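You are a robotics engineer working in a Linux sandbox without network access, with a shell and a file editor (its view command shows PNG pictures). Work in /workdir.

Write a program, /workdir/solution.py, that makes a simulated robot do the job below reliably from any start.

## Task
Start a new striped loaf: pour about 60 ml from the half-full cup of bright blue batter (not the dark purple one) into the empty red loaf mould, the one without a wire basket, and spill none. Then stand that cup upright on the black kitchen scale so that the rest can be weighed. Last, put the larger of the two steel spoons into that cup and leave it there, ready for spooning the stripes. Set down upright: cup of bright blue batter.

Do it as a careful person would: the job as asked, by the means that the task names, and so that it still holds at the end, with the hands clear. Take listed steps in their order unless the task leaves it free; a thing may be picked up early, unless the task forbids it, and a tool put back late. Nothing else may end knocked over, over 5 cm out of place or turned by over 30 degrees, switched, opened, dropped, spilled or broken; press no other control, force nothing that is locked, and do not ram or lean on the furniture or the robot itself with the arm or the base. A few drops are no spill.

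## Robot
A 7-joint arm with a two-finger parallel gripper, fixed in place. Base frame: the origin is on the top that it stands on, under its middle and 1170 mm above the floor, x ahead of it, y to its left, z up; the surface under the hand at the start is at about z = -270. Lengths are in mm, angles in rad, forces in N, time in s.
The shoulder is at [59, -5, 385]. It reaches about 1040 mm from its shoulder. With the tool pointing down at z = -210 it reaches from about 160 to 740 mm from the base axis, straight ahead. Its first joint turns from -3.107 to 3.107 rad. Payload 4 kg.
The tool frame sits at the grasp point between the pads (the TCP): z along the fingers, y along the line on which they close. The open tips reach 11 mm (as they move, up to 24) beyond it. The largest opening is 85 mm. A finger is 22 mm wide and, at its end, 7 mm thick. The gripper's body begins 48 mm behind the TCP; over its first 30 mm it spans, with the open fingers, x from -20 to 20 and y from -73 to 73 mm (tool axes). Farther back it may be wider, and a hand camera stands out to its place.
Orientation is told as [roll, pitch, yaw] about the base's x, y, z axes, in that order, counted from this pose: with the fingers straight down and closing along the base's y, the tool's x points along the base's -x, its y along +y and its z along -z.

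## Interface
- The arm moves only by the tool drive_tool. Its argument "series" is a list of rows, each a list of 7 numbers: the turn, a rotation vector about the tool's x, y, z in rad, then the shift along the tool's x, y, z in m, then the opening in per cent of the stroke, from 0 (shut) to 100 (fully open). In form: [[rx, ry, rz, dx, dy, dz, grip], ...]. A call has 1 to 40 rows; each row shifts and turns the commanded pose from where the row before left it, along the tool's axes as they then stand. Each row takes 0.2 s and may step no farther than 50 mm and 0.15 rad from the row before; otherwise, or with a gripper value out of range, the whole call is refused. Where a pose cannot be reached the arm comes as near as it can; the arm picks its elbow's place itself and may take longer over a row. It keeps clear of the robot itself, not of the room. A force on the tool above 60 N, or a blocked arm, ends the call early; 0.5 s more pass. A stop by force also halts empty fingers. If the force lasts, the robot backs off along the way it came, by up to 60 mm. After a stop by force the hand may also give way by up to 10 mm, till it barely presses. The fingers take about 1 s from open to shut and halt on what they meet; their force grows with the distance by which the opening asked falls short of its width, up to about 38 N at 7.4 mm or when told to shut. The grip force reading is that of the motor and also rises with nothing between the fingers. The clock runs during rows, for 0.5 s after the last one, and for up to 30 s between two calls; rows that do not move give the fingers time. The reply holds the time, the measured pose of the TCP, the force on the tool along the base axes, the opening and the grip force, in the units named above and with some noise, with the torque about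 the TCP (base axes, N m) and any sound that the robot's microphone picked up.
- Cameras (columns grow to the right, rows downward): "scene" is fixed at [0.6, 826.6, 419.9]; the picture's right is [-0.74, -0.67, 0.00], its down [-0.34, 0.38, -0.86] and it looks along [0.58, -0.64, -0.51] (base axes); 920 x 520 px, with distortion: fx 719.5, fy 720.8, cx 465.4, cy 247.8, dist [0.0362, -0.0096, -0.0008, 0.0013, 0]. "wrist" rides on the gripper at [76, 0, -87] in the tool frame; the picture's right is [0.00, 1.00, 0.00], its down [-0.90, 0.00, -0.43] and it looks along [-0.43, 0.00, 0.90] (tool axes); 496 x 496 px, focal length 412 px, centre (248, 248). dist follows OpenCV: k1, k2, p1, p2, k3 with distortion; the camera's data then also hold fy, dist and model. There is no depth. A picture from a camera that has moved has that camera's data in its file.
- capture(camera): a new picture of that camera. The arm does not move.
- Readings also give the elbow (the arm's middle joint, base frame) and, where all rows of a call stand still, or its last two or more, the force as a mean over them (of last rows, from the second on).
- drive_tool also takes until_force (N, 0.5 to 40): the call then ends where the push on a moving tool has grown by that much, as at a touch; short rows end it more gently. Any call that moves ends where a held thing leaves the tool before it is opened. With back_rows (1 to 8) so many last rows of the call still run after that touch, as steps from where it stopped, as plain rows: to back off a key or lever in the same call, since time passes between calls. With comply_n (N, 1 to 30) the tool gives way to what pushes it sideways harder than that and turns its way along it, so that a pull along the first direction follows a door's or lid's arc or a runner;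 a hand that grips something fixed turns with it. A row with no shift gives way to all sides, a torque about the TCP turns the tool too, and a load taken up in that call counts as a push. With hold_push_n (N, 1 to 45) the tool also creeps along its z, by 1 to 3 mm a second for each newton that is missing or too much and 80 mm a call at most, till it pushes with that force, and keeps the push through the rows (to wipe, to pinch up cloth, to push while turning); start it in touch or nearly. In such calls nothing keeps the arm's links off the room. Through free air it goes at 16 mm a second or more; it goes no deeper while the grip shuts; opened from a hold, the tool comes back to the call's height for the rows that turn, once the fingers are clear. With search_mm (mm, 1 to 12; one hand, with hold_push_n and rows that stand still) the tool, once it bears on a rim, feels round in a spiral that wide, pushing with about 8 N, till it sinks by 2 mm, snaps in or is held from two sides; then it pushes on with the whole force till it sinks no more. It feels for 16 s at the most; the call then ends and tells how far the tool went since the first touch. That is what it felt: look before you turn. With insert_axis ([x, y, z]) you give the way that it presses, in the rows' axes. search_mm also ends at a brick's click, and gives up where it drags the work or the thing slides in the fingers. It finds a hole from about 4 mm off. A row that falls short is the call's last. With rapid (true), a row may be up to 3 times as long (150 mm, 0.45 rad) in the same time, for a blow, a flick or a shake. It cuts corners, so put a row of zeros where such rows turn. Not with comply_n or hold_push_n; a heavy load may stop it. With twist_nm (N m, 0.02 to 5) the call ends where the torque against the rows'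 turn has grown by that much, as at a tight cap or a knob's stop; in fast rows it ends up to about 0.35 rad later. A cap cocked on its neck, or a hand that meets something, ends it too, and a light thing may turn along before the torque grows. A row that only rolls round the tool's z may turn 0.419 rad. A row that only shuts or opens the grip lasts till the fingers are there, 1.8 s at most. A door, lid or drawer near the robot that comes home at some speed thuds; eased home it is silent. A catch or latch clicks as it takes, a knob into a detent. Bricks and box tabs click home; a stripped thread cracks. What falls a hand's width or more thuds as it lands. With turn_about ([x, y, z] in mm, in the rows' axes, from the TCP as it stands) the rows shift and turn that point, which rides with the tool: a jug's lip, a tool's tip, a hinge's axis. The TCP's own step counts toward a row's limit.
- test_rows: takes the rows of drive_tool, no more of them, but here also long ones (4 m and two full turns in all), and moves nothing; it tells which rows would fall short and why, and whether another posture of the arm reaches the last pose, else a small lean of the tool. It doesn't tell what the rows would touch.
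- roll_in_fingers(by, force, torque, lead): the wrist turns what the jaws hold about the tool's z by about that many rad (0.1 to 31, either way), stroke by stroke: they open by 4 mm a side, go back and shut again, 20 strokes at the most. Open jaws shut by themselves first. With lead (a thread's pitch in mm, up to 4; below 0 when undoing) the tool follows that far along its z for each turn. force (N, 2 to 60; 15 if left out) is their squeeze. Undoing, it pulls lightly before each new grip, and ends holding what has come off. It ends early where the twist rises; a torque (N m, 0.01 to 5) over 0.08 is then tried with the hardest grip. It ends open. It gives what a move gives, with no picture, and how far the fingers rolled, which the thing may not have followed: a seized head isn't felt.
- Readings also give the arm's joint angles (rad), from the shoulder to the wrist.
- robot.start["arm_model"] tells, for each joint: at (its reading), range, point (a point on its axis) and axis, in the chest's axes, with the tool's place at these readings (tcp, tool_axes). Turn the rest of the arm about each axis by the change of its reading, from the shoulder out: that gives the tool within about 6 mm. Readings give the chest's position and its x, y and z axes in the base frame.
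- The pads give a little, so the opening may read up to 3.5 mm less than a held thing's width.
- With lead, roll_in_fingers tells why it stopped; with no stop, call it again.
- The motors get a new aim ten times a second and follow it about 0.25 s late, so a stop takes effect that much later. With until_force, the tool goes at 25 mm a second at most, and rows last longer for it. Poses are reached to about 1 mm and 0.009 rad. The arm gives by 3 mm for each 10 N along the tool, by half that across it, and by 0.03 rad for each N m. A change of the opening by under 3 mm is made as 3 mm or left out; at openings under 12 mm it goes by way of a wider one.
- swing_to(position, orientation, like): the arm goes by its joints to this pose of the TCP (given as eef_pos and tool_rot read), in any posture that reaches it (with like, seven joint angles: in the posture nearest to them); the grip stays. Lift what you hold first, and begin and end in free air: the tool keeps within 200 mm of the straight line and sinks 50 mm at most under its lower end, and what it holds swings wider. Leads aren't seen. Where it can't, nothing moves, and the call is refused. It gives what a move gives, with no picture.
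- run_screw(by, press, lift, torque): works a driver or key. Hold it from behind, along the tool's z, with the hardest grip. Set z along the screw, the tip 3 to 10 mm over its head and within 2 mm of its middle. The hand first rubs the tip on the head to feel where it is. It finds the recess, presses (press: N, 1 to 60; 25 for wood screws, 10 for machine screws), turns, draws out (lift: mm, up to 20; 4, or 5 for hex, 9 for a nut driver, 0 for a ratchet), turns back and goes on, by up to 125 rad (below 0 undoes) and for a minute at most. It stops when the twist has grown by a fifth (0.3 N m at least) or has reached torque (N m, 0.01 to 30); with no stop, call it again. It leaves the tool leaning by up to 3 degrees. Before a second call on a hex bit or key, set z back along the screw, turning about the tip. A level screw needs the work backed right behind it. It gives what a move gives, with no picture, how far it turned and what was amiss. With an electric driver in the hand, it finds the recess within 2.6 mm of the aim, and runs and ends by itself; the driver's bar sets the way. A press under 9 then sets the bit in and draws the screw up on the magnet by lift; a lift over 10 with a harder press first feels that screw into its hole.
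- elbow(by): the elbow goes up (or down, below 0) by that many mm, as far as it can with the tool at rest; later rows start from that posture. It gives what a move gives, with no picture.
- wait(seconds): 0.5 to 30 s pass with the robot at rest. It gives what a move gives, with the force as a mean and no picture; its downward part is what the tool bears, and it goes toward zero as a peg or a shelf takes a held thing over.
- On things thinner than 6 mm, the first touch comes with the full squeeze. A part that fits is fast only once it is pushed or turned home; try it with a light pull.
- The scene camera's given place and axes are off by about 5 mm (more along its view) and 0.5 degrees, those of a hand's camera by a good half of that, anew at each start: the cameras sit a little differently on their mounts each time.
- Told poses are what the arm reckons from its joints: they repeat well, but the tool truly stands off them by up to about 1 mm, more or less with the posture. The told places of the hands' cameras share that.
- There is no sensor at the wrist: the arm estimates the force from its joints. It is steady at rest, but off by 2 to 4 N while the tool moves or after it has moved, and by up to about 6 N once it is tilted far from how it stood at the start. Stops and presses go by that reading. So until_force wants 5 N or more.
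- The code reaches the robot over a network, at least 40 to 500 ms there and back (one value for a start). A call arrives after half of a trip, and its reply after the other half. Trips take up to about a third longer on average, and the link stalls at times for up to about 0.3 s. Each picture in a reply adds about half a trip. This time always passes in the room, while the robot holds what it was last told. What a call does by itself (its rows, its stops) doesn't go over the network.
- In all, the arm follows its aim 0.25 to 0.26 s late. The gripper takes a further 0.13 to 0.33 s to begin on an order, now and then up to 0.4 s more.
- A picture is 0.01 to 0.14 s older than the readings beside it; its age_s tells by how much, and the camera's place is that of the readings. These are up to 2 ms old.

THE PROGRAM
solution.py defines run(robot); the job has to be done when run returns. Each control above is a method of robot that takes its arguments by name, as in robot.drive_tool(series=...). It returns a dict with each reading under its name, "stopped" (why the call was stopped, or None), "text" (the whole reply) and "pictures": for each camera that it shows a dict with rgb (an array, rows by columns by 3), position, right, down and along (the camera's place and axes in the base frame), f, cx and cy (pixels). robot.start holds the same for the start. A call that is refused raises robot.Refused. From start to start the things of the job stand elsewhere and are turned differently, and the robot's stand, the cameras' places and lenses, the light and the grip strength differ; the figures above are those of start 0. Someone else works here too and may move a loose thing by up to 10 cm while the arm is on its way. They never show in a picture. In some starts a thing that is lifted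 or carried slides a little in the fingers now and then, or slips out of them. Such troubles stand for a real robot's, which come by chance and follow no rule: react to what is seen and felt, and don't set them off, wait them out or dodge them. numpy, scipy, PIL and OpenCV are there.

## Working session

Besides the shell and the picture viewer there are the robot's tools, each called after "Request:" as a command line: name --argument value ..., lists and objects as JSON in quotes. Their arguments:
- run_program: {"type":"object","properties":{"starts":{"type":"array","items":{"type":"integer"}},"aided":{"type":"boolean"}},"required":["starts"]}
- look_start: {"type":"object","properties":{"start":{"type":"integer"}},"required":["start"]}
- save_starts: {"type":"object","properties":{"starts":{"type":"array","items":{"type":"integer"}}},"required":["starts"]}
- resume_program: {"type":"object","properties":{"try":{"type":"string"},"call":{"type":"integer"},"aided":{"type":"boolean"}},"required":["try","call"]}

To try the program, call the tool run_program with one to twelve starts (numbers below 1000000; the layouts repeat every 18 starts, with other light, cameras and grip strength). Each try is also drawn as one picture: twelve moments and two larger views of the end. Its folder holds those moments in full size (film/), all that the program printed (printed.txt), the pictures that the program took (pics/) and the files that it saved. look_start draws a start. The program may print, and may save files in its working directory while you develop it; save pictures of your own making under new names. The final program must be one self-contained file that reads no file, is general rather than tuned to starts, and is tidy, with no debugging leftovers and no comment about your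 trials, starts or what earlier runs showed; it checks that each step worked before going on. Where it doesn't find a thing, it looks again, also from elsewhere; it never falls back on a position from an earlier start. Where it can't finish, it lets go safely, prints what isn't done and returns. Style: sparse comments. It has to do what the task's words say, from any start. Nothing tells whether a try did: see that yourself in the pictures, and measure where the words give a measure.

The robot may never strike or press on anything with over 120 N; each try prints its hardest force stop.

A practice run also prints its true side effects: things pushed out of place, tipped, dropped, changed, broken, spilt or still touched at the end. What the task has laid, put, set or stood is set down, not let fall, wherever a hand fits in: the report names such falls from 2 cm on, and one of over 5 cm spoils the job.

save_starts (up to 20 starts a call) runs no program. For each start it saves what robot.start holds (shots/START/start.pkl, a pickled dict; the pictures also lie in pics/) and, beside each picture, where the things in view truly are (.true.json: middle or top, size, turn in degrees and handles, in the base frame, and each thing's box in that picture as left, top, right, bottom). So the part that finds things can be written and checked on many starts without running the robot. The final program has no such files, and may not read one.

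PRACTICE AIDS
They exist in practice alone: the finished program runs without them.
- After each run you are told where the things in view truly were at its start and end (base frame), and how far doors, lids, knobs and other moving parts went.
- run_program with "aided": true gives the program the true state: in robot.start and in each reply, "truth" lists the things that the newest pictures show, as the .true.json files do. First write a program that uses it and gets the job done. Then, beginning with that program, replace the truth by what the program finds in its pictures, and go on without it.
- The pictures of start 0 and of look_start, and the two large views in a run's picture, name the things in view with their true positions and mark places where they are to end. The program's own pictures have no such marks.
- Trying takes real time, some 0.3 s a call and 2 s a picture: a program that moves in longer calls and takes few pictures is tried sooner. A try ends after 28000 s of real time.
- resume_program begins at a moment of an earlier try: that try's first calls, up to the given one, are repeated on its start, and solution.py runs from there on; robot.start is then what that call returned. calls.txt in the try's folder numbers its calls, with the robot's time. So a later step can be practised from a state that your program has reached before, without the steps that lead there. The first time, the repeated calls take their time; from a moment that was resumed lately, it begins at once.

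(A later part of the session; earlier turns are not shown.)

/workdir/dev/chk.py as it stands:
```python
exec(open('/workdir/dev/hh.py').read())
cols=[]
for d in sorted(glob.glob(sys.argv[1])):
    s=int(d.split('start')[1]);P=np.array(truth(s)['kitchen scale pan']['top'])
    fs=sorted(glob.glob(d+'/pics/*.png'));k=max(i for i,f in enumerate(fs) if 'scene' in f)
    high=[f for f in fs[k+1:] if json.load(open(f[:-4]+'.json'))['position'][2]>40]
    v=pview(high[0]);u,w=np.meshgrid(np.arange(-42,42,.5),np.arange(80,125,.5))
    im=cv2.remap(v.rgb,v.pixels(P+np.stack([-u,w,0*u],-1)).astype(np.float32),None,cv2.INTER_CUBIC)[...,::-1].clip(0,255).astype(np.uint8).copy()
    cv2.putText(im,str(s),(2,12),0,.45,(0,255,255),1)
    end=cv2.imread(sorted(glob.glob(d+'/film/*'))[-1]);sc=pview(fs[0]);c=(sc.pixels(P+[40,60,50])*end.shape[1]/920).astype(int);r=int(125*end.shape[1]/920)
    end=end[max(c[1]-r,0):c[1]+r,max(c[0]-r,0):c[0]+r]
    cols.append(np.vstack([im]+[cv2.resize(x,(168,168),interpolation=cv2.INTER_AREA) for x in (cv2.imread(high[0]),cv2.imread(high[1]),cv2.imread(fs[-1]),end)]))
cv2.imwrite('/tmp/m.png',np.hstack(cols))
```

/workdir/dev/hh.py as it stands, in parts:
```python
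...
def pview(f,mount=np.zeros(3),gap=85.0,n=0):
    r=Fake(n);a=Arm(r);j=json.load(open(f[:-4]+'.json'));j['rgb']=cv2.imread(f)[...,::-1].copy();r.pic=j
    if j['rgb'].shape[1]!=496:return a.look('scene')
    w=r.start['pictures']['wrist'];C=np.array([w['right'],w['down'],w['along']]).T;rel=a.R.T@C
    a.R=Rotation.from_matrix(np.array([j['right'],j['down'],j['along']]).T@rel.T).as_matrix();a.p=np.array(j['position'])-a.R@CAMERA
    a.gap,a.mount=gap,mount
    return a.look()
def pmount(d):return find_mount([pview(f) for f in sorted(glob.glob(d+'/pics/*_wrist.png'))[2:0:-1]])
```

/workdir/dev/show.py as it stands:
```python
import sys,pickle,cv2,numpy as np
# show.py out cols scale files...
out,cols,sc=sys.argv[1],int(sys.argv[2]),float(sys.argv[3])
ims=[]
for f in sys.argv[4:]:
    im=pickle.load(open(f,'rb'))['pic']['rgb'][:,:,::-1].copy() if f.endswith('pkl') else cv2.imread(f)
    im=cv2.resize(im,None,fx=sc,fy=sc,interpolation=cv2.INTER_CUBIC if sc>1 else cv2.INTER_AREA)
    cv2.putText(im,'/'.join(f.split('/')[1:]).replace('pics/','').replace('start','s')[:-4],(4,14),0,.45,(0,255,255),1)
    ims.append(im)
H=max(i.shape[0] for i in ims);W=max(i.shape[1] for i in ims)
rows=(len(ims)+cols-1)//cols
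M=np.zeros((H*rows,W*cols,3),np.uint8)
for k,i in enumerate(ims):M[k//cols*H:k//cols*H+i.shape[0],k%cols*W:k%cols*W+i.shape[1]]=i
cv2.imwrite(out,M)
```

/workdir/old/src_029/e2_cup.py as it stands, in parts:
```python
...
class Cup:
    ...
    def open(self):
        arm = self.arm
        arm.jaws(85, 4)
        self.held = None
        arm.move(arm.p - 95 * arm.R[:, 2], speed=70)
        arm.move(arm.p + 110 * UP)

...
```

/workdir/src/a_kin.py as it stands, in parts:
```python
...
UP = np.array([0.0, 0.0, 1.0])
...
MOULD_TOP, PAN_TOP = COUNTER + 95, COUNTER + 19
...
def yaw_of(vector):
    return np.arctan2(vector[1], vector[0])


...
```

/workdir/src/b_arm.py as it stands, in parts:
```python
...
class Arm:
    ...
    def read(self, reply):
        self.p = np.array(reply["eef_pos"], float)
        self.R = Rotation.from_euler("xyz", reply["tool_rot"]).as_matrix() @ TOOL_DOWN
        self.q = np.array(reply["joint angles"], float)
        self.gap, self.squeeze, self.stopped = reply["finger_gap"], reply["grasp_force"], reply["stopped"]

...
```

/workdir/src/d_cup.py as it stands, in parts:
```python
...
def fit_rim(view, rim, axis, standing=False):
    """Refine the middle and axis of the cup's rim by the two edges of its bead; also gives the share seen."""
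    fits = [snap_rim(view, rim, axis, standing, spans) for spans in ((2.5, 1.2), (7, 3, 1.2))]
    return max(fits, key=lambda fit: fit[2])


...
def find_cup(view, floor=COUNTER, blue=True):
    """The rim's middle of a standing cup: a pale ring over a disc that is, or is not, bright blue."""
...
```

Request:
run_program --starts '[148,149,150,151,152,153,154,155,156,157,158,159]'

```text
start 148: the program ran to its end; ended at 303 s after 158 calls; force stops 0; side effects: none; picture: runs/046_start148/film.png
truly, at the start (base frame, mm): cup of blue batter middle [481.0, 382.0, -220.0], turned -28.0 degrees; empty loaf mould middle [723.0, 317.0, -222.0], turned 8.0 degrees; kitchen scale pan top [420.0, 182.0, -251.0], turned 180.0 degrees; spoon middle [589.0, 546.0, -261.0], turned -13.0 degrees; lid middle [390.0, 20.0, -161.0], turned 170.0 degrees; kitchen scale tare button middle [365.0, 286.0, -251.0], slid to -0.0 (shut 0.0, open 2.0); kitchen scale middle [420.0, 200.0, -260.0], turned 180.0 degrees; bottle of patchouli oil middle [390.0, 20.0, -213.0], turned 170.0 degrees; swirl stick middle [275.0, 220.0, -267.0], turned -89.0 degrees; empty mixing cup middle [175.0, 280.0, -220.0], turned 180.0 degrees; teaspoon middle [485.0, 80.0, -263.0], turned -99.0 degrees; alcohol spray trigger middle [454.0, -150.0, -90.0], turned to -0.0 degrees (shut 0.0, open 20.0)
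truly, at the end (base frame, mm): cup of blue batter middle [421.0, 186.0, -201.0], turned -72.0 degrees; empty loaf mould middle [723.0, 317.0, -222.0], turned 8.0 degrees; kitchen scale pan top [420.0, 183.0, -251.0], turned -180.0 degrees; spoon middle [449.0, 164.0, -162.0], turned 143.0 degrees; lid middle [390.0, 20.0, -161.0], turned 170.0 degrees; kitchen scale middle [420.0, 201.0, -260.0], turned -180.0 degrees; kitchen scale tare button middle [365.0, 286.0, -251.0], slid to -0.0 (shut 0.0, open 2.0); bottle of patchouli oil middle [390.0, 20.0, -213.0], turned 170.0 degrees; teaspoon middle [486.0, 78.0, -263.0], turned -100.0 degrees; swirl stick middle [275.0, 220.0, -267.0], turned -89.0 degrees; empty mixing cup middle [175.0, 280.0, -220.0], turned 180.0 degrees; alcohol spray middle [428.0, -135.0, -158.0], turned 150.0 degrees; wire basket middle [752.0, 136.0, -213.0], turned -169.0 degrees; rainbow soap loaf middle [750.0, 135.0, -218.0]; kitchen roll middle [280.0, -150.0, -155.0], turned 180.0 degrees; loaf mould middle [750.0, 135.0, -217.0], turned -169.0 degrees
truly, parts that move: kitchen scale tare button slides from 0 (shut) to 2 (open) mm: -0 at the start, -0 to -0 on the way, -0 at the end; alcohol spray trigger turns from 0 (shut) to 20 (open) degrees: -0 at the start, -0 to -0 on the way, -0 at the end; microwave door turns from 0 (shut) to 100 (open) degrees: 0 at the start, 0 to 0 on the way, 0 at the end; microwave turntable turns from 0 (shut) to 90 (open) degrees: 0 at the start, 0 to 0 on the way, 0 at the end
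Trying again: the spoon has turned in the fingers.
Done.

start 149: the program ran to its end; ended at 572 s after 265 calls; force stops 0; side effects: none; picture: runs/046_start149/film.png
truly, at the start (base frame, mm): cup of blue batter middle [427.0, 384.0, -220.0], turned -62.0 degrees; empty loaf mould middle [750.0, 370.0, -222.0], turned 180.0 degrees; kitchen scale pan top [420.0, 182.0, -251.0], turned 180.0 degrees; spoon middle [680.0, 528.0, -261.0], turned -177.0 degrees; jar of charcoal powder middle [858.0, -158.0, 272.0], turned 177.0 degrees; lid middle [858.0, -158.0, 302.0], turned 177.0 degrees; jar of green mica middle [950.0, -142.0, 272.0], turned 170.0 degrees; rainbow soap loaf middle [750.0, 134.0, -218.0]; wire basket middle [752.0, 135.0, -213.0], turned -169.0 degrees; loaf mould middle [750.0, 135.0, -217.0], turned -169.0 degrees; cup of green batter middle [880.0, 10.0, -220.0], turned 180.0 degrees; cup of orange batter middle [675.0, -100.0, -220.0], turned 170.0 degrees; cup of purple batter middle [780.0, -115.0, -220.0], turned -165.0 degrees; cup of yellow batter middle [570.0, -125.0, -220.0], turned -175.0 degrees
truly, at the end (base frame, mm): cup of blue batter middle [419.0, 189.0, -201.0], turned -102.0 degrees; empty loaf mould middle [750.0, 370.0, -222.0], turned 180.0 degrees; kitchen scale pan top [420.0, 182.0, -251.0], turned 180.0 degrees; spoon middle [448.0, 172.0, -155.0], turned 144.0 degrees; lid middle [390.0, 20.0, -161.0], turned 170.0 degrees; kitchen scale middle [420.0, 200.0, -260.0], turned 180.0 degrees; kitchen scale tare button middle [365.0, 286.0, -251.0], slid to -0.0 (shut 0.0, open 2.0); bottle of patchouli oil middle [390.0, 20.0, -213.0], turned 170.0 degrees; teaspoon middle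 [485.0, 79.0, -263.0], turned -100.0 degrees; swirl stick middle [275.0, 220.0, -267.0], turned -89.0 degrees; alcohol spray trigger middle [454.0, -150.0, -90.0], turned to -0.0 degrees (shut 0.0, open 20.0); empty mixing cup middle [175.0, 280.0, -220.0], turned 180.0 degrees; alcohol spray middle [428.0, -135.0, -158.0], turned 150.0 degrees; wire basket middle [752.0, 135.0, -213.0], turned -169.0 degrees; rainbow soap loaf middle [750.0, 134.0, -218.0]; loaf mould middle [750.0, 135.0, -217.0], turned -169.0 degrees
truly, parts that move: kitchen scale tare button slides from 0 (shut) to 2 (open) mm: -0 at the start, -0 to -0 on the way, -0 at the end; microwave door turns from 0 (shut) to 100 (open) degrees: 0 at the start, 0 to 0 on the way, 0 at the end; microwave power dial turns from 0 (shut) to 180 (open) degrees: 180 at the start, 180 to 180 on the way, 180 at the end; microwave timer dial turns from 0 (shut) to 300 (open) degrees: 0 at the start, 0 to 0 on the way, 0 at the end; alcohol spray trigger turns from 0 (shut) to 20 (open) degrees: -0 at the start, -0 to -0 on the way, -0 at the end
Trying again: the spoon is no longer where it lay.
Trying again: the arm was stopped: the held thing left the tool; the commanded pose is now the measured one.
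Trying again: the arm was stopped: the held thing left the tool; the commanded pose is now the measured one.
Done.

start 150: the program ran to its end; ended at 283 s after 132 calls; force stops 0; side effects: none; picture: runs/046_start150/film.png
truly, at the start (base frame, mm): cup of blue batter middle [469.0, 373.0, -220.0], turned 88.0 degrees; empty loaf mould middle [750.0, 370.0, -222.0], turned 180.0 degrees; kitchen scale pan top [420.0, 182.0, -251.0], turned 180.0 degrees; spoon middle [586.0, 508.0, -261.0], turned 160.0 degrees; lid middle [390.0, 20.0, -161.0], turned 170.0 degrees; alcohol spray trigger middle [454.0, -150.0, -90.0], turned to -0.0 degrees (shut 0.0, open 20.0); bottle of patchouli oil middle [390.0, 20.0, -213.0], turned 170.0 degrees; teaspoon middle [485.0, 79.0, -263.0], turned -99.0 degrees; alcohol spray middle [428.0, -135.0, -158.0], turned 150.0 degrees; rainbow soap loaf middle [750.0, 134.0, -218.0]; wire basket middle [752.0, 135.0, -213.0], turned -169.0 degrees; kitchen scale middle [420.0, 200.0, -260.0], turned 180.0 degrees
truly, at the end (base frame, mm): cup of blue batter middle [421.0, 186.0, -201.0], turned 31.0 degrees; empty loaf mould middle [750.0, 370.0, -222.0], turned 180.0 degrees; kitchen scale pan top [420.0, 182.0, -251.0], turned 180.0 degrees; spoon middle [442.0, 160.0, -163.0], turned 128.0 degrees; lid middle [390.0, 20.0, -161.0], turned 170.0 degrees; kitchen scale middle [420.0, 200.0, -260.0], turned 180.0 degrees; kitchen scale tare button middle [365.0, 286.0, -251.0], slid to -0.0 (shut 0.0, open 2.0); bottle of patchouli oil middle [390.0, 20.0, -213.0], turned 170.0 degrees; teaspoon middle [485.0, 79.0, -263.0], turned -100.0 degrees; swirl stick middle [275.0, 220.0, -267.0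], turned -89.0 degrees; empty mixing cup middle [175.0, 280.0, -220.0], turned 180.0 degrees; alcohol spray trigger middle [454.0, -150.0, -90.0], turned to -0.0 degrees (shut 0.0, open 20.0); alcohol spray middle [428.0, -135.0, -158.0], turned 150.0 degrees; wire basket middle [752.0, 135.0, -213.0], turned -169.0 degrees; rainbow soap loaf middle [750.0, 134.0, -218.0]; kitchen roll middle [280.0, -150.0, -155.0], turned 180.0 degrees
truly, parts that move: alcohol spray trigger turns from 0 (shut) to 20 (open) degrees: -0 at the start, -0 to -0 on the way, -0 at the end; kitchen scale tare button slides from 0 (shut) to 2 (open) mm: -0 at the start, -0 to -0 on the way, -0 at the end; microwave door turns from 0 (shut) to 100 (open) degrees: 0 at the start, 0 to 0 on the way, 0 at the end
Done.

start 151: the program ran to its end; ended at 322 s after 142 calls; force stops 0; side effects: none; picture: runs/046_start151/film.png
truly, at the start (base frame, mm): cup of blue batter middle [371.0, 372.0, -220.0], turned -91.0 degrees; empty loaf mould middle [688.0, 372.0, -222.0], turned -5.0 degrees; kitchen scale pan top [370.0, 182.0, -251.0], turned 180.0 degrees; spoon middle [454.0, 527.0, -261.0], turned -118.0 degrees; lid middle [-305.0, 550.0, -63.0], turned 160.0 degrees; soap trimming middle [-81.0, 447.0, -266.0], turned -155.0 degrees; empty mixing cup middle [125.0, 280.0, -220.0], turned 180.0 degrees
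truly, at the end (base frame, mm): cup of blue batter middle [373.0, 189.0, -201.0], turned -131.0 degrees; empty loaf mould middle [688.0, 372.0, -222.0], turned -5.0 degrees; kitchen scale pan top [370.0, 182.0, -251.0], turned 180.0 degrees; spoon middle [401.0, 171.0, -163.0], turned 148.0 degrees; lid middle [340.0, 20.0, -161.0], turned 170.0 degrees; kitchen scale middle [370.0, 200.0, -260.0], turned 180.0 degrees; kitchen scale tare button middle [315.0, 286.0, -251.0], slid to -0.0 (shut 0.0, open 2.0); bottle of patchouli oil middle [340.0, 20.0, -213.0], turned 170.0 degrees; teaspoon middle [435.0, 79.0, -263.0], turned -100.0 degrees; swirl stick middle [225.0, 220.0, -267.0], turned -89.0 degrees; empty mixing cup middle [125.0, 280.0, -220.0], turned 180.0 degrees; alcohol spray trigger middle [404.0, -150.0, -90.0], turned to -0.0 degrees (shut 0.0, open 20.0); alcohol spray middle [378.0, -135.0, -158.0], turned 150.0 degrees; wire basket middle [702.0, 135.0, -213.0], turned -169.0 degrees; rainbow soap loaf middle [700.0, 134.0, -218.0]; loaf mould middle [700.0, 135.0, -217.0], turned -169.0 degrees
truly, parts that move: kitchen scale tare button slides from 0 (shut) to 2 (open) mm: -0 at the start, -0 to -0 on the way, -0 at the end; microwave door turns from 0 (shut) to 100 (open) degrees: 0 at the start, 0 to 0 on the way, 0 at the end; microwave power dial turns from 0 (shut) to 180 (open) degrees: 180 at the start, 180 to 180 on the way, 180 at the end; top right drawer unit drawer slides from 0 (shut) to 475 (open) mm: 0 at the start, 0 to 0 on the way, 0 at the end; alcohol spray trigger turns from 0 (shut) to 20 (open) degrees: -0 at the start, -0 to -0 on the way, -0 at the end
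Trying again: the spoon is no longer where it lay.
Done.

start 152: the program ran to its end; ended at 337 s after 168 calls; force stops 0; side effects: none; picture: runs/046_start152/film.png
truly, at the start (base frame, mm): cup of blue batter middle [456.0, 434.0, -220.0], turned -147.0 degrees; empty loaf mould middle [700.0, 420.0, -222.0], turned 180.0 degrees; kitchen scale pan top [370.0, 232.0, -251.0], turned 180.0 degrees; spoon middle [447.0, 564.0, -261.0], turned 169.0 degrees; lid middle [340.0, 70.0, -161.0], turned 170.0 degrees; kitchen scale tare button middle [315.0, 336.0, -251.0], slid to -0.0 (shut 0.0, open 2.0); kitchen scale middle [370.0, 250.0, -260.0], turned 180.0 degrees; swirl stick middle [225.0, 270.0, -267.0], turned -89.0 degrees; empty mixing cup middle [125.0, 330.0, -220.0], turned 180.0 degrees; bottle of patchouli oil middle [340.0, 70.0, -213.0], turned 170.0 degrees; teaspoon middle [435.0, 129.0, -263.0], turned -99.0 degrees
truly, at the end (base frame, mm): cup of blue batter middle [368.0, 237.0, -201.0], turned 162.0 degrees; empty loaf mould middle [700.0, 420.0, -222.0], turned 180.0 degrees; kitchen scale pan top [370.0, 232.0, -251.0], turned 180.0 degrees; spoon middle [397.0, 226.0, -166.0], turned 158.0 degrees; lid middle [340.0, 70.0, -161.0], turned 170.0 degrees; kitchen scale middle [370.0, 250.0, -260.0], turned 180.0 degrees; kitchen scale tare button middle [315.0, 336.0, -251.0], slid to -0.0 (shut 0.0, open 2.0); bottle of patchouli oil middle [340.0, 70.0, -213.0], turned 170.0 degrees; teaspoon middle [435.0, 129.0, -263.0], turned -100.0 degrees; swirl stick middle [225.0, 270.0, -267.0], turned -89.0 degrees; empty mixing cup middle [125.0, 330.0, -220.0], turned 180.0 degrees; alcohol spray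 middle [378.0, -85.0, -158.0], turned 150.0 degrees; wire basket middle [702.0, 185.0, -213.0], turned -169.0 degrees; rainbow soap loaf middle [700.0, 184.0, -218.0]; loaf mould middle [700.0, 185.0, -217.0], turned -169.0 degrees; kitchen roll middle [230.0, -100.0, -155.0], turned 180.0 degrees
truly, parts that move: kitchen scale tare button slides from 0 (shut) to 2 (open) mm: -0 at the start, -0 to -0 on the way, -0 at the end; microwave door turns from 0 (shut) to 100 (open) degrees: 0 at the start, 0 to 0 on the way, 0 at the end; alcohol spray trigger turns from 0 (shut) to 20 (open) degrees: -0 at the start, -0 to -0 on the way, -0 at the end; microwave turntable turns from 0 (shut) to 90 (open) degrees: 0 at the start, 0 to 0 on the way, 0 at the end
Trying again: the spoon is no longer where it lay.
Done.

start 153: the program ran to its end; ended at 216 s after 109 calls; force stops 0; side effects: none; picture: runs/046_start153/film.png
truly, at the start (base frame, mm): cup of blue batter middle [500.0, 435.0, -220.0], turned 85.0 degrees; empty loaf mould middle [750.0, 420.0, -222.0], turned 180.0 degrees; kitchen scale pan top [420.0, 232.0, -251.0], turned 180.0 degrees; spoon middle [400.0, 564.0, -261.0], turned 99.0 degrees; microwave door middle [16.0, 192.0, -129.0], turned to 0.0 degrees (shut 0.0, open 100.0); empty mixing cup middle [175.0, 330.0, -220.0], turned 180.0 degrees; sponge middle [10.0, 345.0, -254.0]; soap trimming middle [-31.0, 497.0, -266.0], turned -155.0 degrees; swirl stick middle [275.0, 270.0, -267.0], turned -89.0 degrees; microwave power dial middle [-213.0, 220.0, -76.0], turned to 180.0 degrees (shut 0.0, open 180.0); soap trimming middle [-74.0, 527.0, -264.0], turned -108.0 degrees; kitchen scale tare button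 middle [365.0, 336.0, -251.0], slid to -0.0 (shut 0.0, open 2.0)
truly, at the end (base frame, mm): cup of blue batter middle [422.0, 237.0, -201.0], turned 38.0 degrees; empty loaf mould middle [750.0, 420.0, -222.0], turned 180.0 degrees; kitchen scale pan top [420.0, 232.0, -251.0], turned 180.0 degrees; spoon middle [450.0, 218.0, -163.0], turned 148.0 degrees; lid middle [390.0, 70.0, -161.0], turned 170.0 degrees; kitchen scale middle [420.0, 250.0, -260.0], turned 180.0 degrees; kitchen scale tare button middle [365.0, 336.0, -251.0], slid to -0.0 (shut 0.0, open 2.0); bottle of patchouli oil middle [390.0, 70.0, -213.0], turned 170.0 degrees; teaspoon middle [485.0, 129.0, -263.0], turned -100.0 degrees; swirl stick middle [275.0, 270.0, -267.0], turned -89.0 degrees; empty mixing cup middle [175.0, 330.0, -220.0], turned 180.0 degrees; alcohol spray trigger middle [454.0, -100.0, -90.0], turned to -0.0 degrees (shut 0.0, open 20.0); alcohol spray middle [428.0, -85.0, -158.0], turned 150.0 degrees; wire basket middle [752.0, 185.0, -213.0], turned -169.0 degrees; rainbow soap loaf middle [750.0, 184.0, -218.0]; kitchen roll middle [280.0, -100.0, -155.0], turned 180.0 degrees
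truly, parts that move: microwave door turns from 0 (shut) to 100 (open) degrees: 0 at the start, 0 to 0 on the way, 0 at the end; microwave power dial turns from 0 (shut) to 180 (open) degrees: 180 at the start, 180 to 180 on the way, 180 at the end; kitchen scale tare button slides from 0 (shut) to 2 (open) mm: -0 at the start, -0 to -0 on the way, -0 at the end; microwave timer dial turns from 0 (shut) to 300 (open) degrees: 0 at the start, 0 to 0 on the way, 0 at the end; alcohol spray trigger turns from 0 (shut) to 20 (open) degrees: -0 at the start, -0 to -0 on the way, -0 at the end; microwave turntable turns from 0 (shut) to 90 (open) degrees: 0 at the start, 0 to 0 on the way, 0 at the end; top right drawer unit drawer slides from 0 (shut) to 475 (open) mm: 0 at the start, 0 to 0 on the way, 0 at the end
Done.

start 154: the program ran to its end; ended at 234 s after 119 calls; force stops 0; side effects: none; picture: runs/046_start154/film.png
truly, at the start (base frame, mm): cup of blue batter middle [500.0, 370.0, -220.0], turned 180.0 degrees; empty loaf mould middle [733.0, 296.0, -222.0], turned -1.0 degrees; kitchen scale pan top [420.0, 182.0, -251.0], turned 180.0 degrees; spoon middle [592.0, 503.0, -261.0], turned 13.0 degrees; kitchen scale tare button middle [365.0, 286.0, -251.0], slid to -0.0 (shut 0.0, open 2.0); empty mixing cup middle [175.0, 280.0, -220.0], turned 180.0 degrees; kitchen scale middle [420.0, 200.0, -260.0], turned 180.0 degrees; swirl stick middle [275.0, 220.0, -267.0], turned -89.0 degrees
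truly, at the end (base frame, mm): cup of blue batter middle [418.0, 187.0, -201.0], turned 134.0 degrees; empty loaf mould middle [733.0, 296.0, -222.0], turned -1.0 degrees; kitchen scale pan top [420.0, 182.0, -251.0], turned 180.0 degrees; spoon middle [445.0, 165.0, -163.0], turned 142.0 degrees; lid middle [390.0, 20.0, -161.0], turned 170.0 degrees; kitchen scale middle [420.0, 200.0, -260.0], turned 180.0 degrees; kitchen scale tare button middle [365.0, 286.0, -251.0], slid to -0.0 (shut 0.0, open 2.0); bottle of patchouli oil middle [390.0, 20.0, -213.0], turned 170.0 degrees; teaspoon middle [485.0, 79.0, -263.0], turned -100.0 degrees; swirl stick middle [275.0, 220.0, -267.0], turned -89.0 degrees; empty mixing cup middle [175.0, 280.0, -220.0], turned 180.0 degrees; alcohol spray trigger middle [454.0, -150.0, -90.0], turned to -0.0 degrees (shut 0.0, open 20.0); alcohol spray middle [428.0, -135.0, -158.0], turned 150.0 degrees; kitchen roll middle [280.0, -150.0, -155.0], turned 180.0 degrees; wire basket middle [752.0, 135.0, -213.0], turned -169.0 degrees; rainbow soap loaf middle [750.0, 134.0, -218.0]
truly, parts that move: kitchen scale tare button slides from 0 (shut) to 2 (open) mm: -0 at the start, -0 to -0 on the way, -0 at the end; microwave door turns from 0 (shut) to 100 (open) degrees: 0 at the start, 0 to 0 on the way, 0 at the end; microwave power dial turns from 0 (shut) to 180 (open) degrees: 180 at the start, 180 to 180 on the way, 180 at the end; microwave timer dial turns from 0 (shut) to 300 (open) degrees: 0 at the start, 0 to 0 on the way, 0 at the end; alcohol spray trigger turns from 0 (shut) to 20 (open) degrees: -0 at the start, -0 to -0 on the way, -0 at the end
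Trying again: the spoon is no longer where it lay.
Done.

start 155: the program ran to its end; ended at 198 s after 103 calls; force stops 0; side effects: none; picture: runs/046_start155/film.png
truly, at the start (base frame, mm): cup of blue batter middle [332.0, 374.0, -220.0], turned -10.0 degrees; empty loaf mould middle [630.0, 331.0, -222.0], turned 171.0 degrees; kitchen scale pan top [370.0, 182.0, -251.0], turned 180.0 degrees; spoon middle [387.0, 516.0, -261.0], turned -1.0 degrees; cup of green batter middle [830.0, 10.0, -220.0], turned 180.0 degrees; cup of purple batter middle [730.0, -115.0, -220.0], turned -165.0 degrees; rainbow soap loaf middle [700.0, 134.0, -218.0]; wire basket middle [702.0, 135.0, -213.0], turned -169.0 degrees; loaf mould middle [700.0, 135.0, -217.0], turned -169.0 degrees; cup of orange batter middle [625.0, -100.0, -220.0], turned 170.0 degrees; cup of red batter middle [935.0, -120.0, -220.0], turned -150.0 degrees; cup of yellow batter middle [520.0, -125.0, -220.0], turned -175.0 degrees; alcohol spray trigger middle [404.0, -150.0, -90.0], turned to -0.0 degrees (shut 0.0, open 20.0); infrared thermometer middle [1067.0, -8.0, -196.0], turned -105.0 degrees; trigger of the thermometer middle [1066.0, -10.0, -185.0], slid to -0.0 (shut 0.0, open 5.0)
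truly, at the end (base frame, mm): cup of blue batter middle [372.0, 186.0, -201.0], turned -48.0 degrees; empty loaf mould middle [630.0, 331.0, -222.0], turned 171.0 degrees; kitchen scale pan top [370.0, 182.0, -251.0], turned 180.0 degrees; spoon middle [394.0, 161.0, -164.0], turned 131.0 degrees; lid middle [340.0, 20.0, -161.0], turned 170.0 degrees; kitchen scale middle [370.0, 200.0, -260.0], turned 180.0 degrees; kitchen scale tare button middle [315.0, 286.0, -251.0], slid to -0.0 (shut 0.0, open 2.0); bottle of patchouli oil middle [340.0, 20.0, -213.0], turned 170.0 degrees; teaspoon middle [435.0, 79.0, -263.0], turned -100.0 degrees; swirl stick middle [225.0, 220.0, -267.0], turned -89.0 degrees; empty mixing cup middle [125.0, 280.0, -220.0], turned 180.0 degrees; alcohol spray middle [378.0, -135.0, -158.0], turned 150.0 degrees; wire basket middle [702.0, 135.0, -213.0], turned -169.0 degrees; rainbow soap loaf middle [700.0, 134.0, -218.0]; kitchen roll middle [230.0, -150.0, -155.0], turned 180.0 degrees; loaf mould middle [700.0, 135.0, -217.0], turned -169.0 degrees
truly, parts that move: alcohol spray trigger turns from 0 (shut) to 20 (open) degrees: -0 at the start, -0 to -0 on the way, -0 at the end; trigger of the thermometer slides from 0 (shut) to 5 (open) mm: -0 at the start, -0 to -0 on the way, -0 at the end; kitchen scale tare button slides from 0 (shut) to 2 (open) mm: -0 at the start, -0 to -0 on the way, -0 at the end; microwave door turns from 0 (shut) to 100 (open) degrees: 0 at the start, 0 to 0 on the way, 0 at the end
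Done.

start 156: the program ran to its end; ended at 212 s after 108 calls; force stops 0; side effects: none; picture: runs/046_start156/film.png
truly, at the start (base frame, mm): cup of blue batter middle [387.0, 384.0, -220.0], turned -157.0 degrees; empty loaf mould middle [723.0, 378.0, -222.0], turned -17.0 degrees; kitchen scale pan top [420.0, 182.0, -251.0], turned 180.0 degrees; spoon middle [541.0, 535.0, -261.0], turned -2.0 degrees; empty mixing cup middle [175.0, 280.0, -220.0], turned 180.0 degrees
truly, at the end (base frame, mm): cup of blue batter middle [418.0, 187.0, -201.0], turned 167.0 degrees; empty loaf mould middle [723.0, 378.0, -222.0], turned -17.0 degrees; kitchen scale pan top [420.0, 182.0, -251.0], turned 180.0 degrees; spoon middle [438.0, 159.0, -162.0], turned 126.0 degrees; lid middle [390.0, 20.0, -161.0], turned 170.0 degrees; kitchen scale middle [420.0, 200.0, -260.0], turned 180.0 degrees; kitchen scale tare button middle [365.0, 286.0, -251.0], slid to -0.0 (shut 0.0, open 2.0); bottle of patchouli oil middle [390.0, 20.0, -213.0], turned 170.0 degrees; teaspoon middle [485.0, 79.0, -263.0], turned -100.0 degrees; swirl stick middle [275.0, 220.0, -267.0], turned -89.0 degrees; empty mixing cup middle [175.0, 280.0, -220.0], turned 180.0 degrees; alcohol spray trigger middle [454.0, -150.0, -90.0], turned to -0.0 degrees (shut 0.0, open 20.0); alcohol spray middle [428.0, -135.0, -158.0], turned 150.0 degrees; kitchen roll middle [280.0, -150.0, -155.0], turned 180.0 degrees; wire basket middle [752.0, 135.0, -213.0], turned -169.0 degrees; rainbow soap loaf middle [750.0, 134.0, -218.0]
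truly, parts that move: kitchen scale tare button slides from 0 (shut) to 2 (open) mm: -0 at the start, -0 to -0 on the way, -0 at the end; microwave door turns from 0 (shut) to 100 (open) degrees: 0 at the start, 0 to 0 on the way, 0 at the end; microwave power dial turns from 0 (shut) to 180 (open) degrees: 180 at the start, 180 to 180 on the way, 180 at the end; microwave timer dial turns from 0 (shut) to 300 (open) degrees: 0 at the start, 0 to 0 on the way, 0 at the end; top right drawer unit drawer slides from 0 (shut) to 475 (open) mm: 0 at the start, 0 to 0 on the way, 0 at the end; alcohol spray trigger turns from 0 (shut) to 20 (open) degrees: -0 at the start, -0 to -0 on the way, -0 at the end; right bench cupboard door turns from 0 (shut) to 108 (open) degrees: 0 at the start, 0 to 0 on the way, 0 at the end
Done.

start 157: the program ran to its end; ended at 333 s after 148 calls; force stops 0; side effects: none; picture: runs/046_start157/film.png
truly, at the start (base frame, mm): cup of blue batter middle [452.0, 382.0, -220.0], turned 77.0 degrees; empty loaf mould middle [747.0, 318.0, -222.0], turned -8.0 degrees; kitchen scale pan top [420.0, 182.0, -251.0], turned 180.0 degrees; spoon middle [497.0, 532.0, -261.0], turned -138.0 degrees; empty mixing cup middle [175.0, 280.0, -220.0], turned 180.0 degrees; soap trimming middle [-31.0, 447.0, -266.0], turned -155.0 degrees; soap trimming middle [-74.0, 477.0, -264.0], turned -108.0 degrees; sponge middle [10.0, 295.0, -254.0]; microwave door middle [16.0, 142.0, -129.0], turned to 0.0 degrees (shut 0.0, open 100.0)
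truly, at the end (base frame, mm): cup of blue batter middle [419.0, 186.0, -201.0], turned 32.0 degrees; empty loaf mould middle [747.0, 318.0, -222.0], turned -8.0 degrees; kitchen scale pan top [420.0, 182.0, -251.0], turned 180.0 degrees; spoon middle [445.0, 165.0, -164.0], turned 141.0 degrees; lid middle [390.0, 20.0, -161.0], turned 170.0 degrees; kitchen scale middle [420.0, 200.0, -260.0], turned 180.0 degrees; kitchen scale tare button middle [365.0, 286.0, -251.0], slid to -0.0 (shut 0.0, open 2.0); bottle of patchouli oil middle [390.0, 20.0, -213.0], turned 170.0 degrees; teaspoon middle [485.0, 79.0, -263.0], turned -100.0 degrees; swirl stick middle [275.0, 220.0, -267.0], turned -89.0 degrees; empty mixing cup middle [175.0, 280.0, -220.0], turned 180.0 degrees; alcohol spray trigger middle [454.0, -150.0, -90.0], turned to -0.0 degrees (shut 0.0, open 20.0); alcohol spray middle [428.0, -135.0, -158.0], turned 150.0 degrees; kitchen roll middle [280.0, -150.0, -155.0], turned 180.0 degrees; wire basket middle [752.0, 135.0, -213.0], turned -169.0 degrees; rainbow soap loaf middle [750.0, 134.0, -218.0]
truly, parts that move: microwave door turns from 0 (shut) to 100 (open) degrees: 0 at the start, 0 to 0 on the way, 0 at the end; kitchen scale tare button slides from 0 (shut) to 2 (open) mm: -0 at the start, -0 to -0 on the way, -0 at the end; microwave power dial turns from 0 (shut) to 180 (open) degrees: 180 at the start, 180 to 180 on the way, 180 at the end; microwave timer dial turns from 0 (shut) to 300 (open) degrees: 0 at the start, 0 to 0 on the way, 0 at the end; top right drawer unit drawer slides from 0 (shut) to 475 (open) mm: 0 at the start, 0 to 0 on the way, 0 at the end; alcohol spray trigger turns from 0 (shut) to 20 (open) degrees: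 -0 at the start, -0 to -0 on the way, -0 at the end
Trying again: the spoon is no longer where it lay.
Done.

start 158: the program ran to its end; ended at 365 s after 173 calls; force stops 0; side effects: none; picture: runs/046_start158/film.png
truly, at the start (base frame, mm): cup of blue batter middle [396.0, 384.0, -220.0], turned 46.0 degrees; empty loaf mould middle [750.0, 370.0, -222.0], turned 180.0 degrees; kitchen scale pan top [420.0, 182.0, -251.0], turned 180.0 degrees; spoon middle [513.0, 437.0, -261.0], turned 86.0 degrees; kitchen scale tare button middle [365.0, 286.0, -251.0], slid to -0.0 (shut 0.0, open 2.0); kitchen scale middle [420.0, 200.0, -260.0], turned 180.0 degrees; empty mixing cup middle [175.0, 280.0, -220.0], turned 180.0 degrees; swirl stick middle [275.0, 220.0, -267.0], turned -89.0 degrees
truly, at the end (base frame, mm): cup of blue batter middle [419.0, 187.0, -201.0], turned 6.0 degrees; empty loaf mould middle [750.0, 370.0, -222.0], turned 180.0 degrees; kitchen scale pan top [420.0, 182.0, -251.0], turned -180.0 degrees; spoon middle [439.0, 168.0, -169.0], turned 138.0 degrees; kitchen scale tare button middle [365.0, 286.0, -251.0], slid to -0.0 (shut 0.0, open 2.0); empty mixing cup middle [175.0, 280.0, -220.0], turned 180.0 degrees; swirl stick middle [275.0, 220.0, -267.0], turned -89.0 degrees; lid middle [390.0, 20.0, -161.0], turned 170.0 degrees; kitchen scale middle [420.0, 200.0, -260.0], turned -180.0 degrees; bottle of patchouli oil middle [390.0, 20.0, -213.0], turned 170.0 degrees; microwave door middle [16.0, 142.0, -129.0], turned to 0.0 degrees (shut 0.0, open 100.0); teaspoon middle [486.0, 79.0, -263.0], turned -100.0 degrees; sponge middle [10.0, 295.0, -254.0]; alcohol spray trigger middle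 [454.0, -150.0, -90.0], turned to -0.0 degrees (shut 0.0, open 20.0); kitchen roll middle [280.0, -150.0, -155.0], turned 180.0 degrees; alcohol spray middle [428.0, -135.0, -158.0], turned 150.0 degrees
truly, parts that move: kitchen scale tare button slides from 0 (shut) to 2 (open) mm: -0 at the start, -0 to -0 on the way, -0 at the end; microwave door turns from 0 (shut) to 100 (open) degrees: 0 at the start, 0 to 0 on the way, 0 at the end; microwave turntable turns from 0 (shut) to 90 (open) degrees: 0 at the start, 0 to 0 on the way, 0 at the end; alcohol spray trigger turns from 0 (shut) to 20 (open) degrees: -0 at the start, -0 to -0 on the way, -0 at the end
Trying again: the cup is no longer where it stood.
Done.

start 159: the program ran to its end; ended at 252 s after 130 calls; force stops 0; side effects: none; picture: runs/046_start159/film.png
truly, at the start (base frame, mm): cup of blue batter middle [500.0, 370.0, -220.0], turned 180.0 degrees; empty loaf mould middle [717.0, 359.0, -222.0], turned 178.0 degrees; kitchen scale pan top [420.0, 182.0, -251.0], turned 180.0 degrees; spoon middle [530.0, 564.0, -261.0], turned -23.0 degrees; empty mixing cup middle [175.0, 280.0, -220.0], turned 180.0 degrees
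truly, at the end (base frame, mm): cup of blue batter middle [421.0, 184.0, -201.0], turned 133.0 degrees; empty loaf mould middle [717.0, 359.0, -222.0], turned 178.0 degrees; kitchen scale pan top [420.0, 182.0, -251.0], turned 180.0 degrees; spoon middle [448.0, 166.0, -164.0], turned 144.0 degrees; lid middle [390.0, 20.0, -161.0], turned 170.0 degrees; kitchen scale middle [420.0, 200.0, -260.0], turned 180.0 degrees; kitchen scale tare button middle [365.0, 286.0, -251.0], slid to -0.0 (shut 0.0, open 2.0); bottle of patchouli oil middle [390.0, 20.0, -213.0], turned 170.0 degrees; teaspoon middle [485.0, 79.0, -263.0], turned -100.0 degrees; swirl stick middle [275.0, 220.0, -267.0], turned -89.0 degrees; empty mixing cup middle [175.0, 280.0, -220.0], turned 180.0 degrees; alcohol spray trigger middle [454.0, -150.0, -90.0], turned to -0.0 degrees (shut 0.0, open 20.0); alcohol spray middle [428.0, -135.0, -158.0], turned 150.0 degrees; wire basket middle [752.0, 135.0, -213.0], turned -169.0 degrees; rainbow soap loaf middle [750.0, 134.0, -218.0]; loaf mould middle [750.0, 135.0, -217.0], turned -169.0 degrees
truly, parts that move: microwave door turns from 0 (shut) to 100 (open) degrees: 0 at the start, 0 to 0 on the way, 0 at the end; kitchen scale tare button slides from 0 (shut) to 2 (open) mm: -0 at the start, -0 to -0 on the way, -0 at the end; microwave power dial turns from 0 (shut) to 180 (open) degrees: 180 at the start, 180 to 180 on the way, 180 at the end; microwave timer dial turns from 0 (shut) to 300 (open) degrees: 0 at the start, 0 to 0 on the way, 0 at the end; alcohol spray trigger turns from 0 (shut) to 20 (open) degrees: -0 at the start, -0 to -0 on the way, -0 at the end
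Done.
```

```bash
cd /workdir; python3 dev/chk.py 'runs/046*'; python3 -c "
import cv2,numpy as np
m=cv2.imread('/tmp/m.png');h,w=m.shape[:2]
cv2.imwrite('/tmp/m1.png',np.vstack([m[:,:w//2],m[:,w//2:]]))"; ls runs/046_start158/pics | grep png | tr '\n' ' '; echo; sed -n '108,175p' runs/046_start158/calls.txt | awk '{printf "%s:%s:%s ",$1,$2,$4}'
```

```text
000_scene.png 000_wrist.png 001_scene.png 002_wrist.png 007_wrist.png 013_wrist.png 015_wrist.png 021_wrist.png 023_wrist.png 027_wrist.png 029_wrist.png 033_wrist.png 035_wrist.png 038_wrist.png 041_wrist.png 044_wrist.png 055_scene.png 056_wrist.png 059_wrist.png 065_wrist.png 072_scene.png 078_wrist.png 082_scene.png 084_wrist.png 094_wrist.png 099_wrist.png 101_wrist.png 110_wrist.png 122_wrist.png 127_wrist.png 136_wrist.png 144_wrist.png 146_wrist.png 149_wrist.png 151_wrist.png 154_wrist.png 157_wrist.png 159_wrist.png 160_scene.png 163_wrist.png 166_scene.png 168_wrist.png 176_wrist.png 178_wrist.png 180_wrist.png 182_wrist.png 186_wrist.png 189_wrist.png 191_wrist.png 196_wrist.png 200_wrist.png 204_wrist.png 206_wrist.png 
108:235.5:capture 109:236.6:drive_tool 110:237.8:drive_tool 111:241.1:swing_to 112:244.5:swing_to 113:247.8:swing_to 114:251.1:swing_to 115:251.3:capture 116:253.0:swing_to 117:253.2:capture 118:256.2:swing_to 119:258.3:drive_tool 120:258.6:capture 121:260.5:drive_tool 122:260.7:capture 123:263.4:drive_tool 124:263.7:capture 125:264.8:drive_tool 126:267.2:drive_tool 127:267.4:capture 128:269.1:drive_tool 129:269.4:capture 130:270.0:capture 131:273.1:drive_tool 132:274.4:elbow 133:274.6:capture 134:277.1:drive_tool 135:278.1:elbow 136:278.3:capture 137:281.8:drive_tool 138:282.0:capture 139:283.7:drive_tool 140:286.0:drive_tool 141:287.9:drive_tool 142:291.1:drive_tool 143:293.0:drive_tool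 144:296.3:swing_to 145:296.6:capture 146:299.8:swing_to 147:300.1:capture 148:305.1:swing_to 149:305.3:capture 150:309.9:swing_to 151:310.1:capture 152:315.9:swing_to 153:318.3:swing_to 154:318.5:capture 155:324.0:swing_to 156:326.9:swing_to 157:327.1:capture 158:331.5:swing_to 159:331.8:capture 160:337.1:swing_to 161:339.3:swing_to 162:341.8:swing_to 163:342.0:capture 164:347.8:swing_to 165:350.6:swing_to 166:354.1:swing_to 167:354.3:capture 168:358.9:drive_tool 169:359.1:capture 170:364.9:swing_to 171:365.1:capture 
```

View /tmp/m1.png

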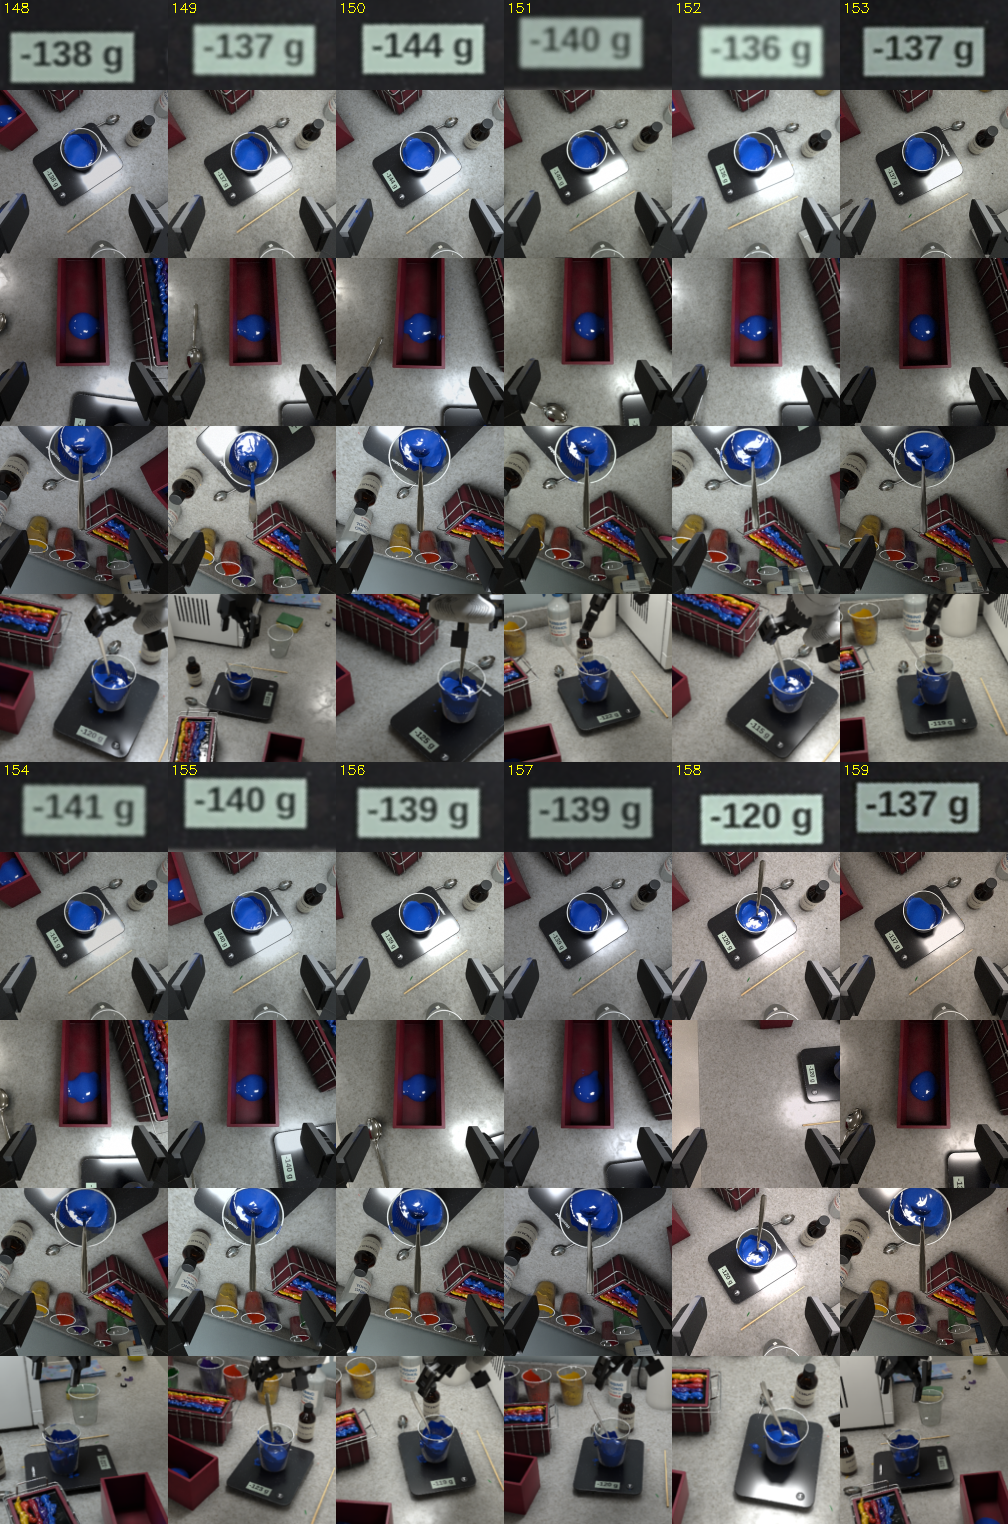

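```bash
cd /workdir; d=runs/046_start158/pics; python3 dev/show.py /tmp/m.png 3 0.9 $d/094_wrist.png $d/099_wrist.png $d/122_wrist.png $d/127_wrist.png $d/136_wrist.png $d/144_wrist.png; sed -n '95,110p' runs/046_start158/calls.txt | awk '{printf "%s:%s:%s ",$1,$2,$4}'; ls runs/046_start158/film; cat > /tmp/t3.py <<'E'
exec(open('/workdir/dev/hh.py').read())
d='runs/046_start158';m=pmount(d)
for k in (94,144):
    v=pview(f'{d}/pics/{k:03d}_wrist.png',m);print(k,find_cup(v,PAN_TOP))
for k in (122,127,136):
    v=pview(f'{d}/pics/{k:03d}_wrist.png',m);print(k,v.p,np.degrees(yaw_of(v.R[:,2])),np.degrees(np.arcsin(v.R[2,2])))
E
python3 /tmp/t3.py
```

```text
95:203.4:drive_tool 96:204.6:drive_tool 97:204.9:capture 98:210.6:drive_tool 99:213.8:swing_to 100:217.1:swing_to 101:217.3:capture 102:222.1:drive_tool 103:224.8:drive_tool 104:229.0:drive_tool 105:231.1:drive_tool 106:233.5:drive_tool 107:235.3:drive_tool 108:235.5:capture 109:236.6:drive_tool 110:237.8:drive_tool 00_0s.png
01_18s.png
02_37s.png
03_67s.png
04_89s.png
05_110s.png
06_134s.png
07_159s.png
08_211s.png
09_263s.png
10_296s.png
11_365s.png
94 (array([ 418.48,  189.38, -152.  ]), 0.6453873515129089)
144 (array([ 441.57,  174.16, -152.  ]), 0.6126495599746704)
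122 [ 382.44  457.94 -236.57] 54.81391493014832 -45.079054202542196
127 [413.11 193.23   9.96] -37.88093951136987 -69.98995066647083
136 [421.67 184.    -8.56] -37.36634994235931 -68.4796398104144
```

View /tmp/m.png

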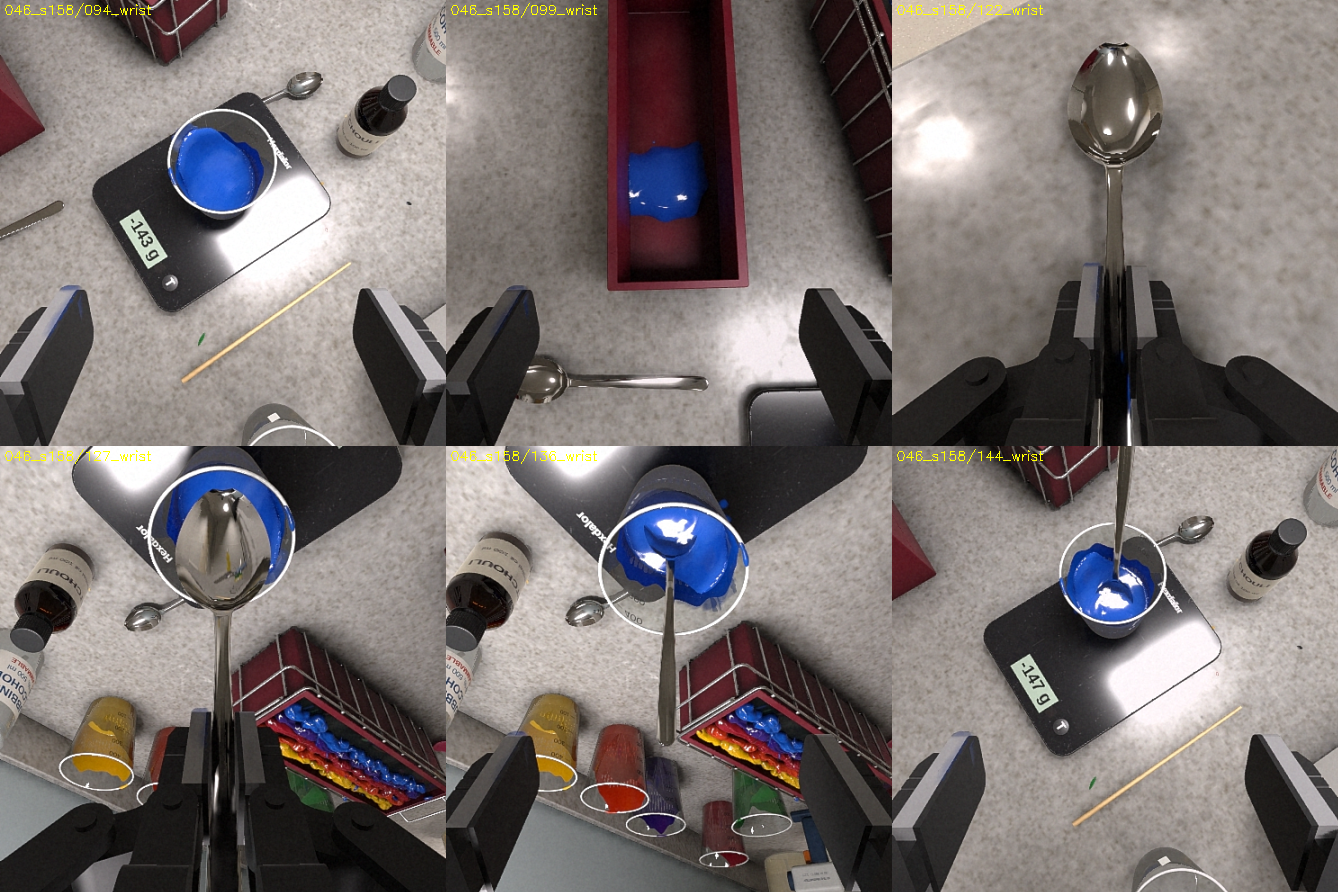

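```bash
cd /workdir; cat > /tmp/t3.py <<'E'
exec(open('/workdir/dev/hh.py').read())
d='runs/046_start158';m=pmount(d)
for k,r in ((127,[418.5,189.4,-152]),(136,[441,174,-152]),(144,[441,174,-152]),(146,[441,174,-152]),(149,[441,174,-152]),(151,[441,174,-152]),(154,[441,174,-152])):
    v=pview(f'{d}/pics/{k:03d}_wrist.png',m)
    best=max((fit_rim(v,np.array(r,float)+[a,b,0],UP,standing=k<140) for a in(-8,0,8) for b in(-8,0,8)),key=lambda f:f[2]);print(k,best[0],best[1],round(best[2],2))
E
python3 /tmp/t3.py; d=runs/046_start158; python3 dev/show.py /tmp/m.png 3 0.9 $d/pics/146_wrist.png $d/pics/149_wrist.png $d/pics/154_wrist.png $d/pics/163_wrist.png $d/pics/176_wrist.png $d/pics/206_wrist.png; for s in 153 155 156; do tail -12 runs/046_start$s/calls.txt | awk '{printf "%.1f:%s ",$2-p,$4;p=$2}'; echo; done
```

```text
127 [ 419.15  186.55 -152.  ] [0. 0. 1.] 0.79
136 [ 442.48  171.38 -152.  ] [0. 0. 1.] 0.62
144 [ 441.89  173.95 -152.98] [-0.01  0.    1.  ] 0.96
146 [ 441.93  174.22 -152.9 ] [-0.  0.  1.] 0.94
149 [ 442.71  172.84 -151.77] [0.   0.01 1.  ] 0.94
151 [ 442.56  172.42 -151.67] [0.   0.01 1.  ] 0.89
154 [ 442.27  172.22 -151.5 ] [-0.   -0.01  1.  ] 0.8
186.2:capture 5.1:drive_tool 3.4:swing_to 3.3:swing_to 0.1:capture 4.9:drive_tool 2.6:drive_tool 4.2:drive_tool 2.0:drive_tool 2.4:drive_tool 1.7:drive_tool 0.0:capture 
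168.1:capture 4.8:drive_tool 3.3:swing_to 3.3:swing_to 0.1:capture 5.2:drive_tool 2.8:drive_tool 4.0:drive_tool 2.0:drive_tool 2.2:drive_tool 1.7:drive_tool 0.1:capture 
186.1:drive_tool 2.6:swing_to 2.7:swing_to 2.7:swing_to 0.1:capture 5.1:drive_tool 2.6:drive_tool 4.0:drive_tool 2.0:drive_tool 2.3:drive_tool 1.7:drive_tool 0.1:capture 
```

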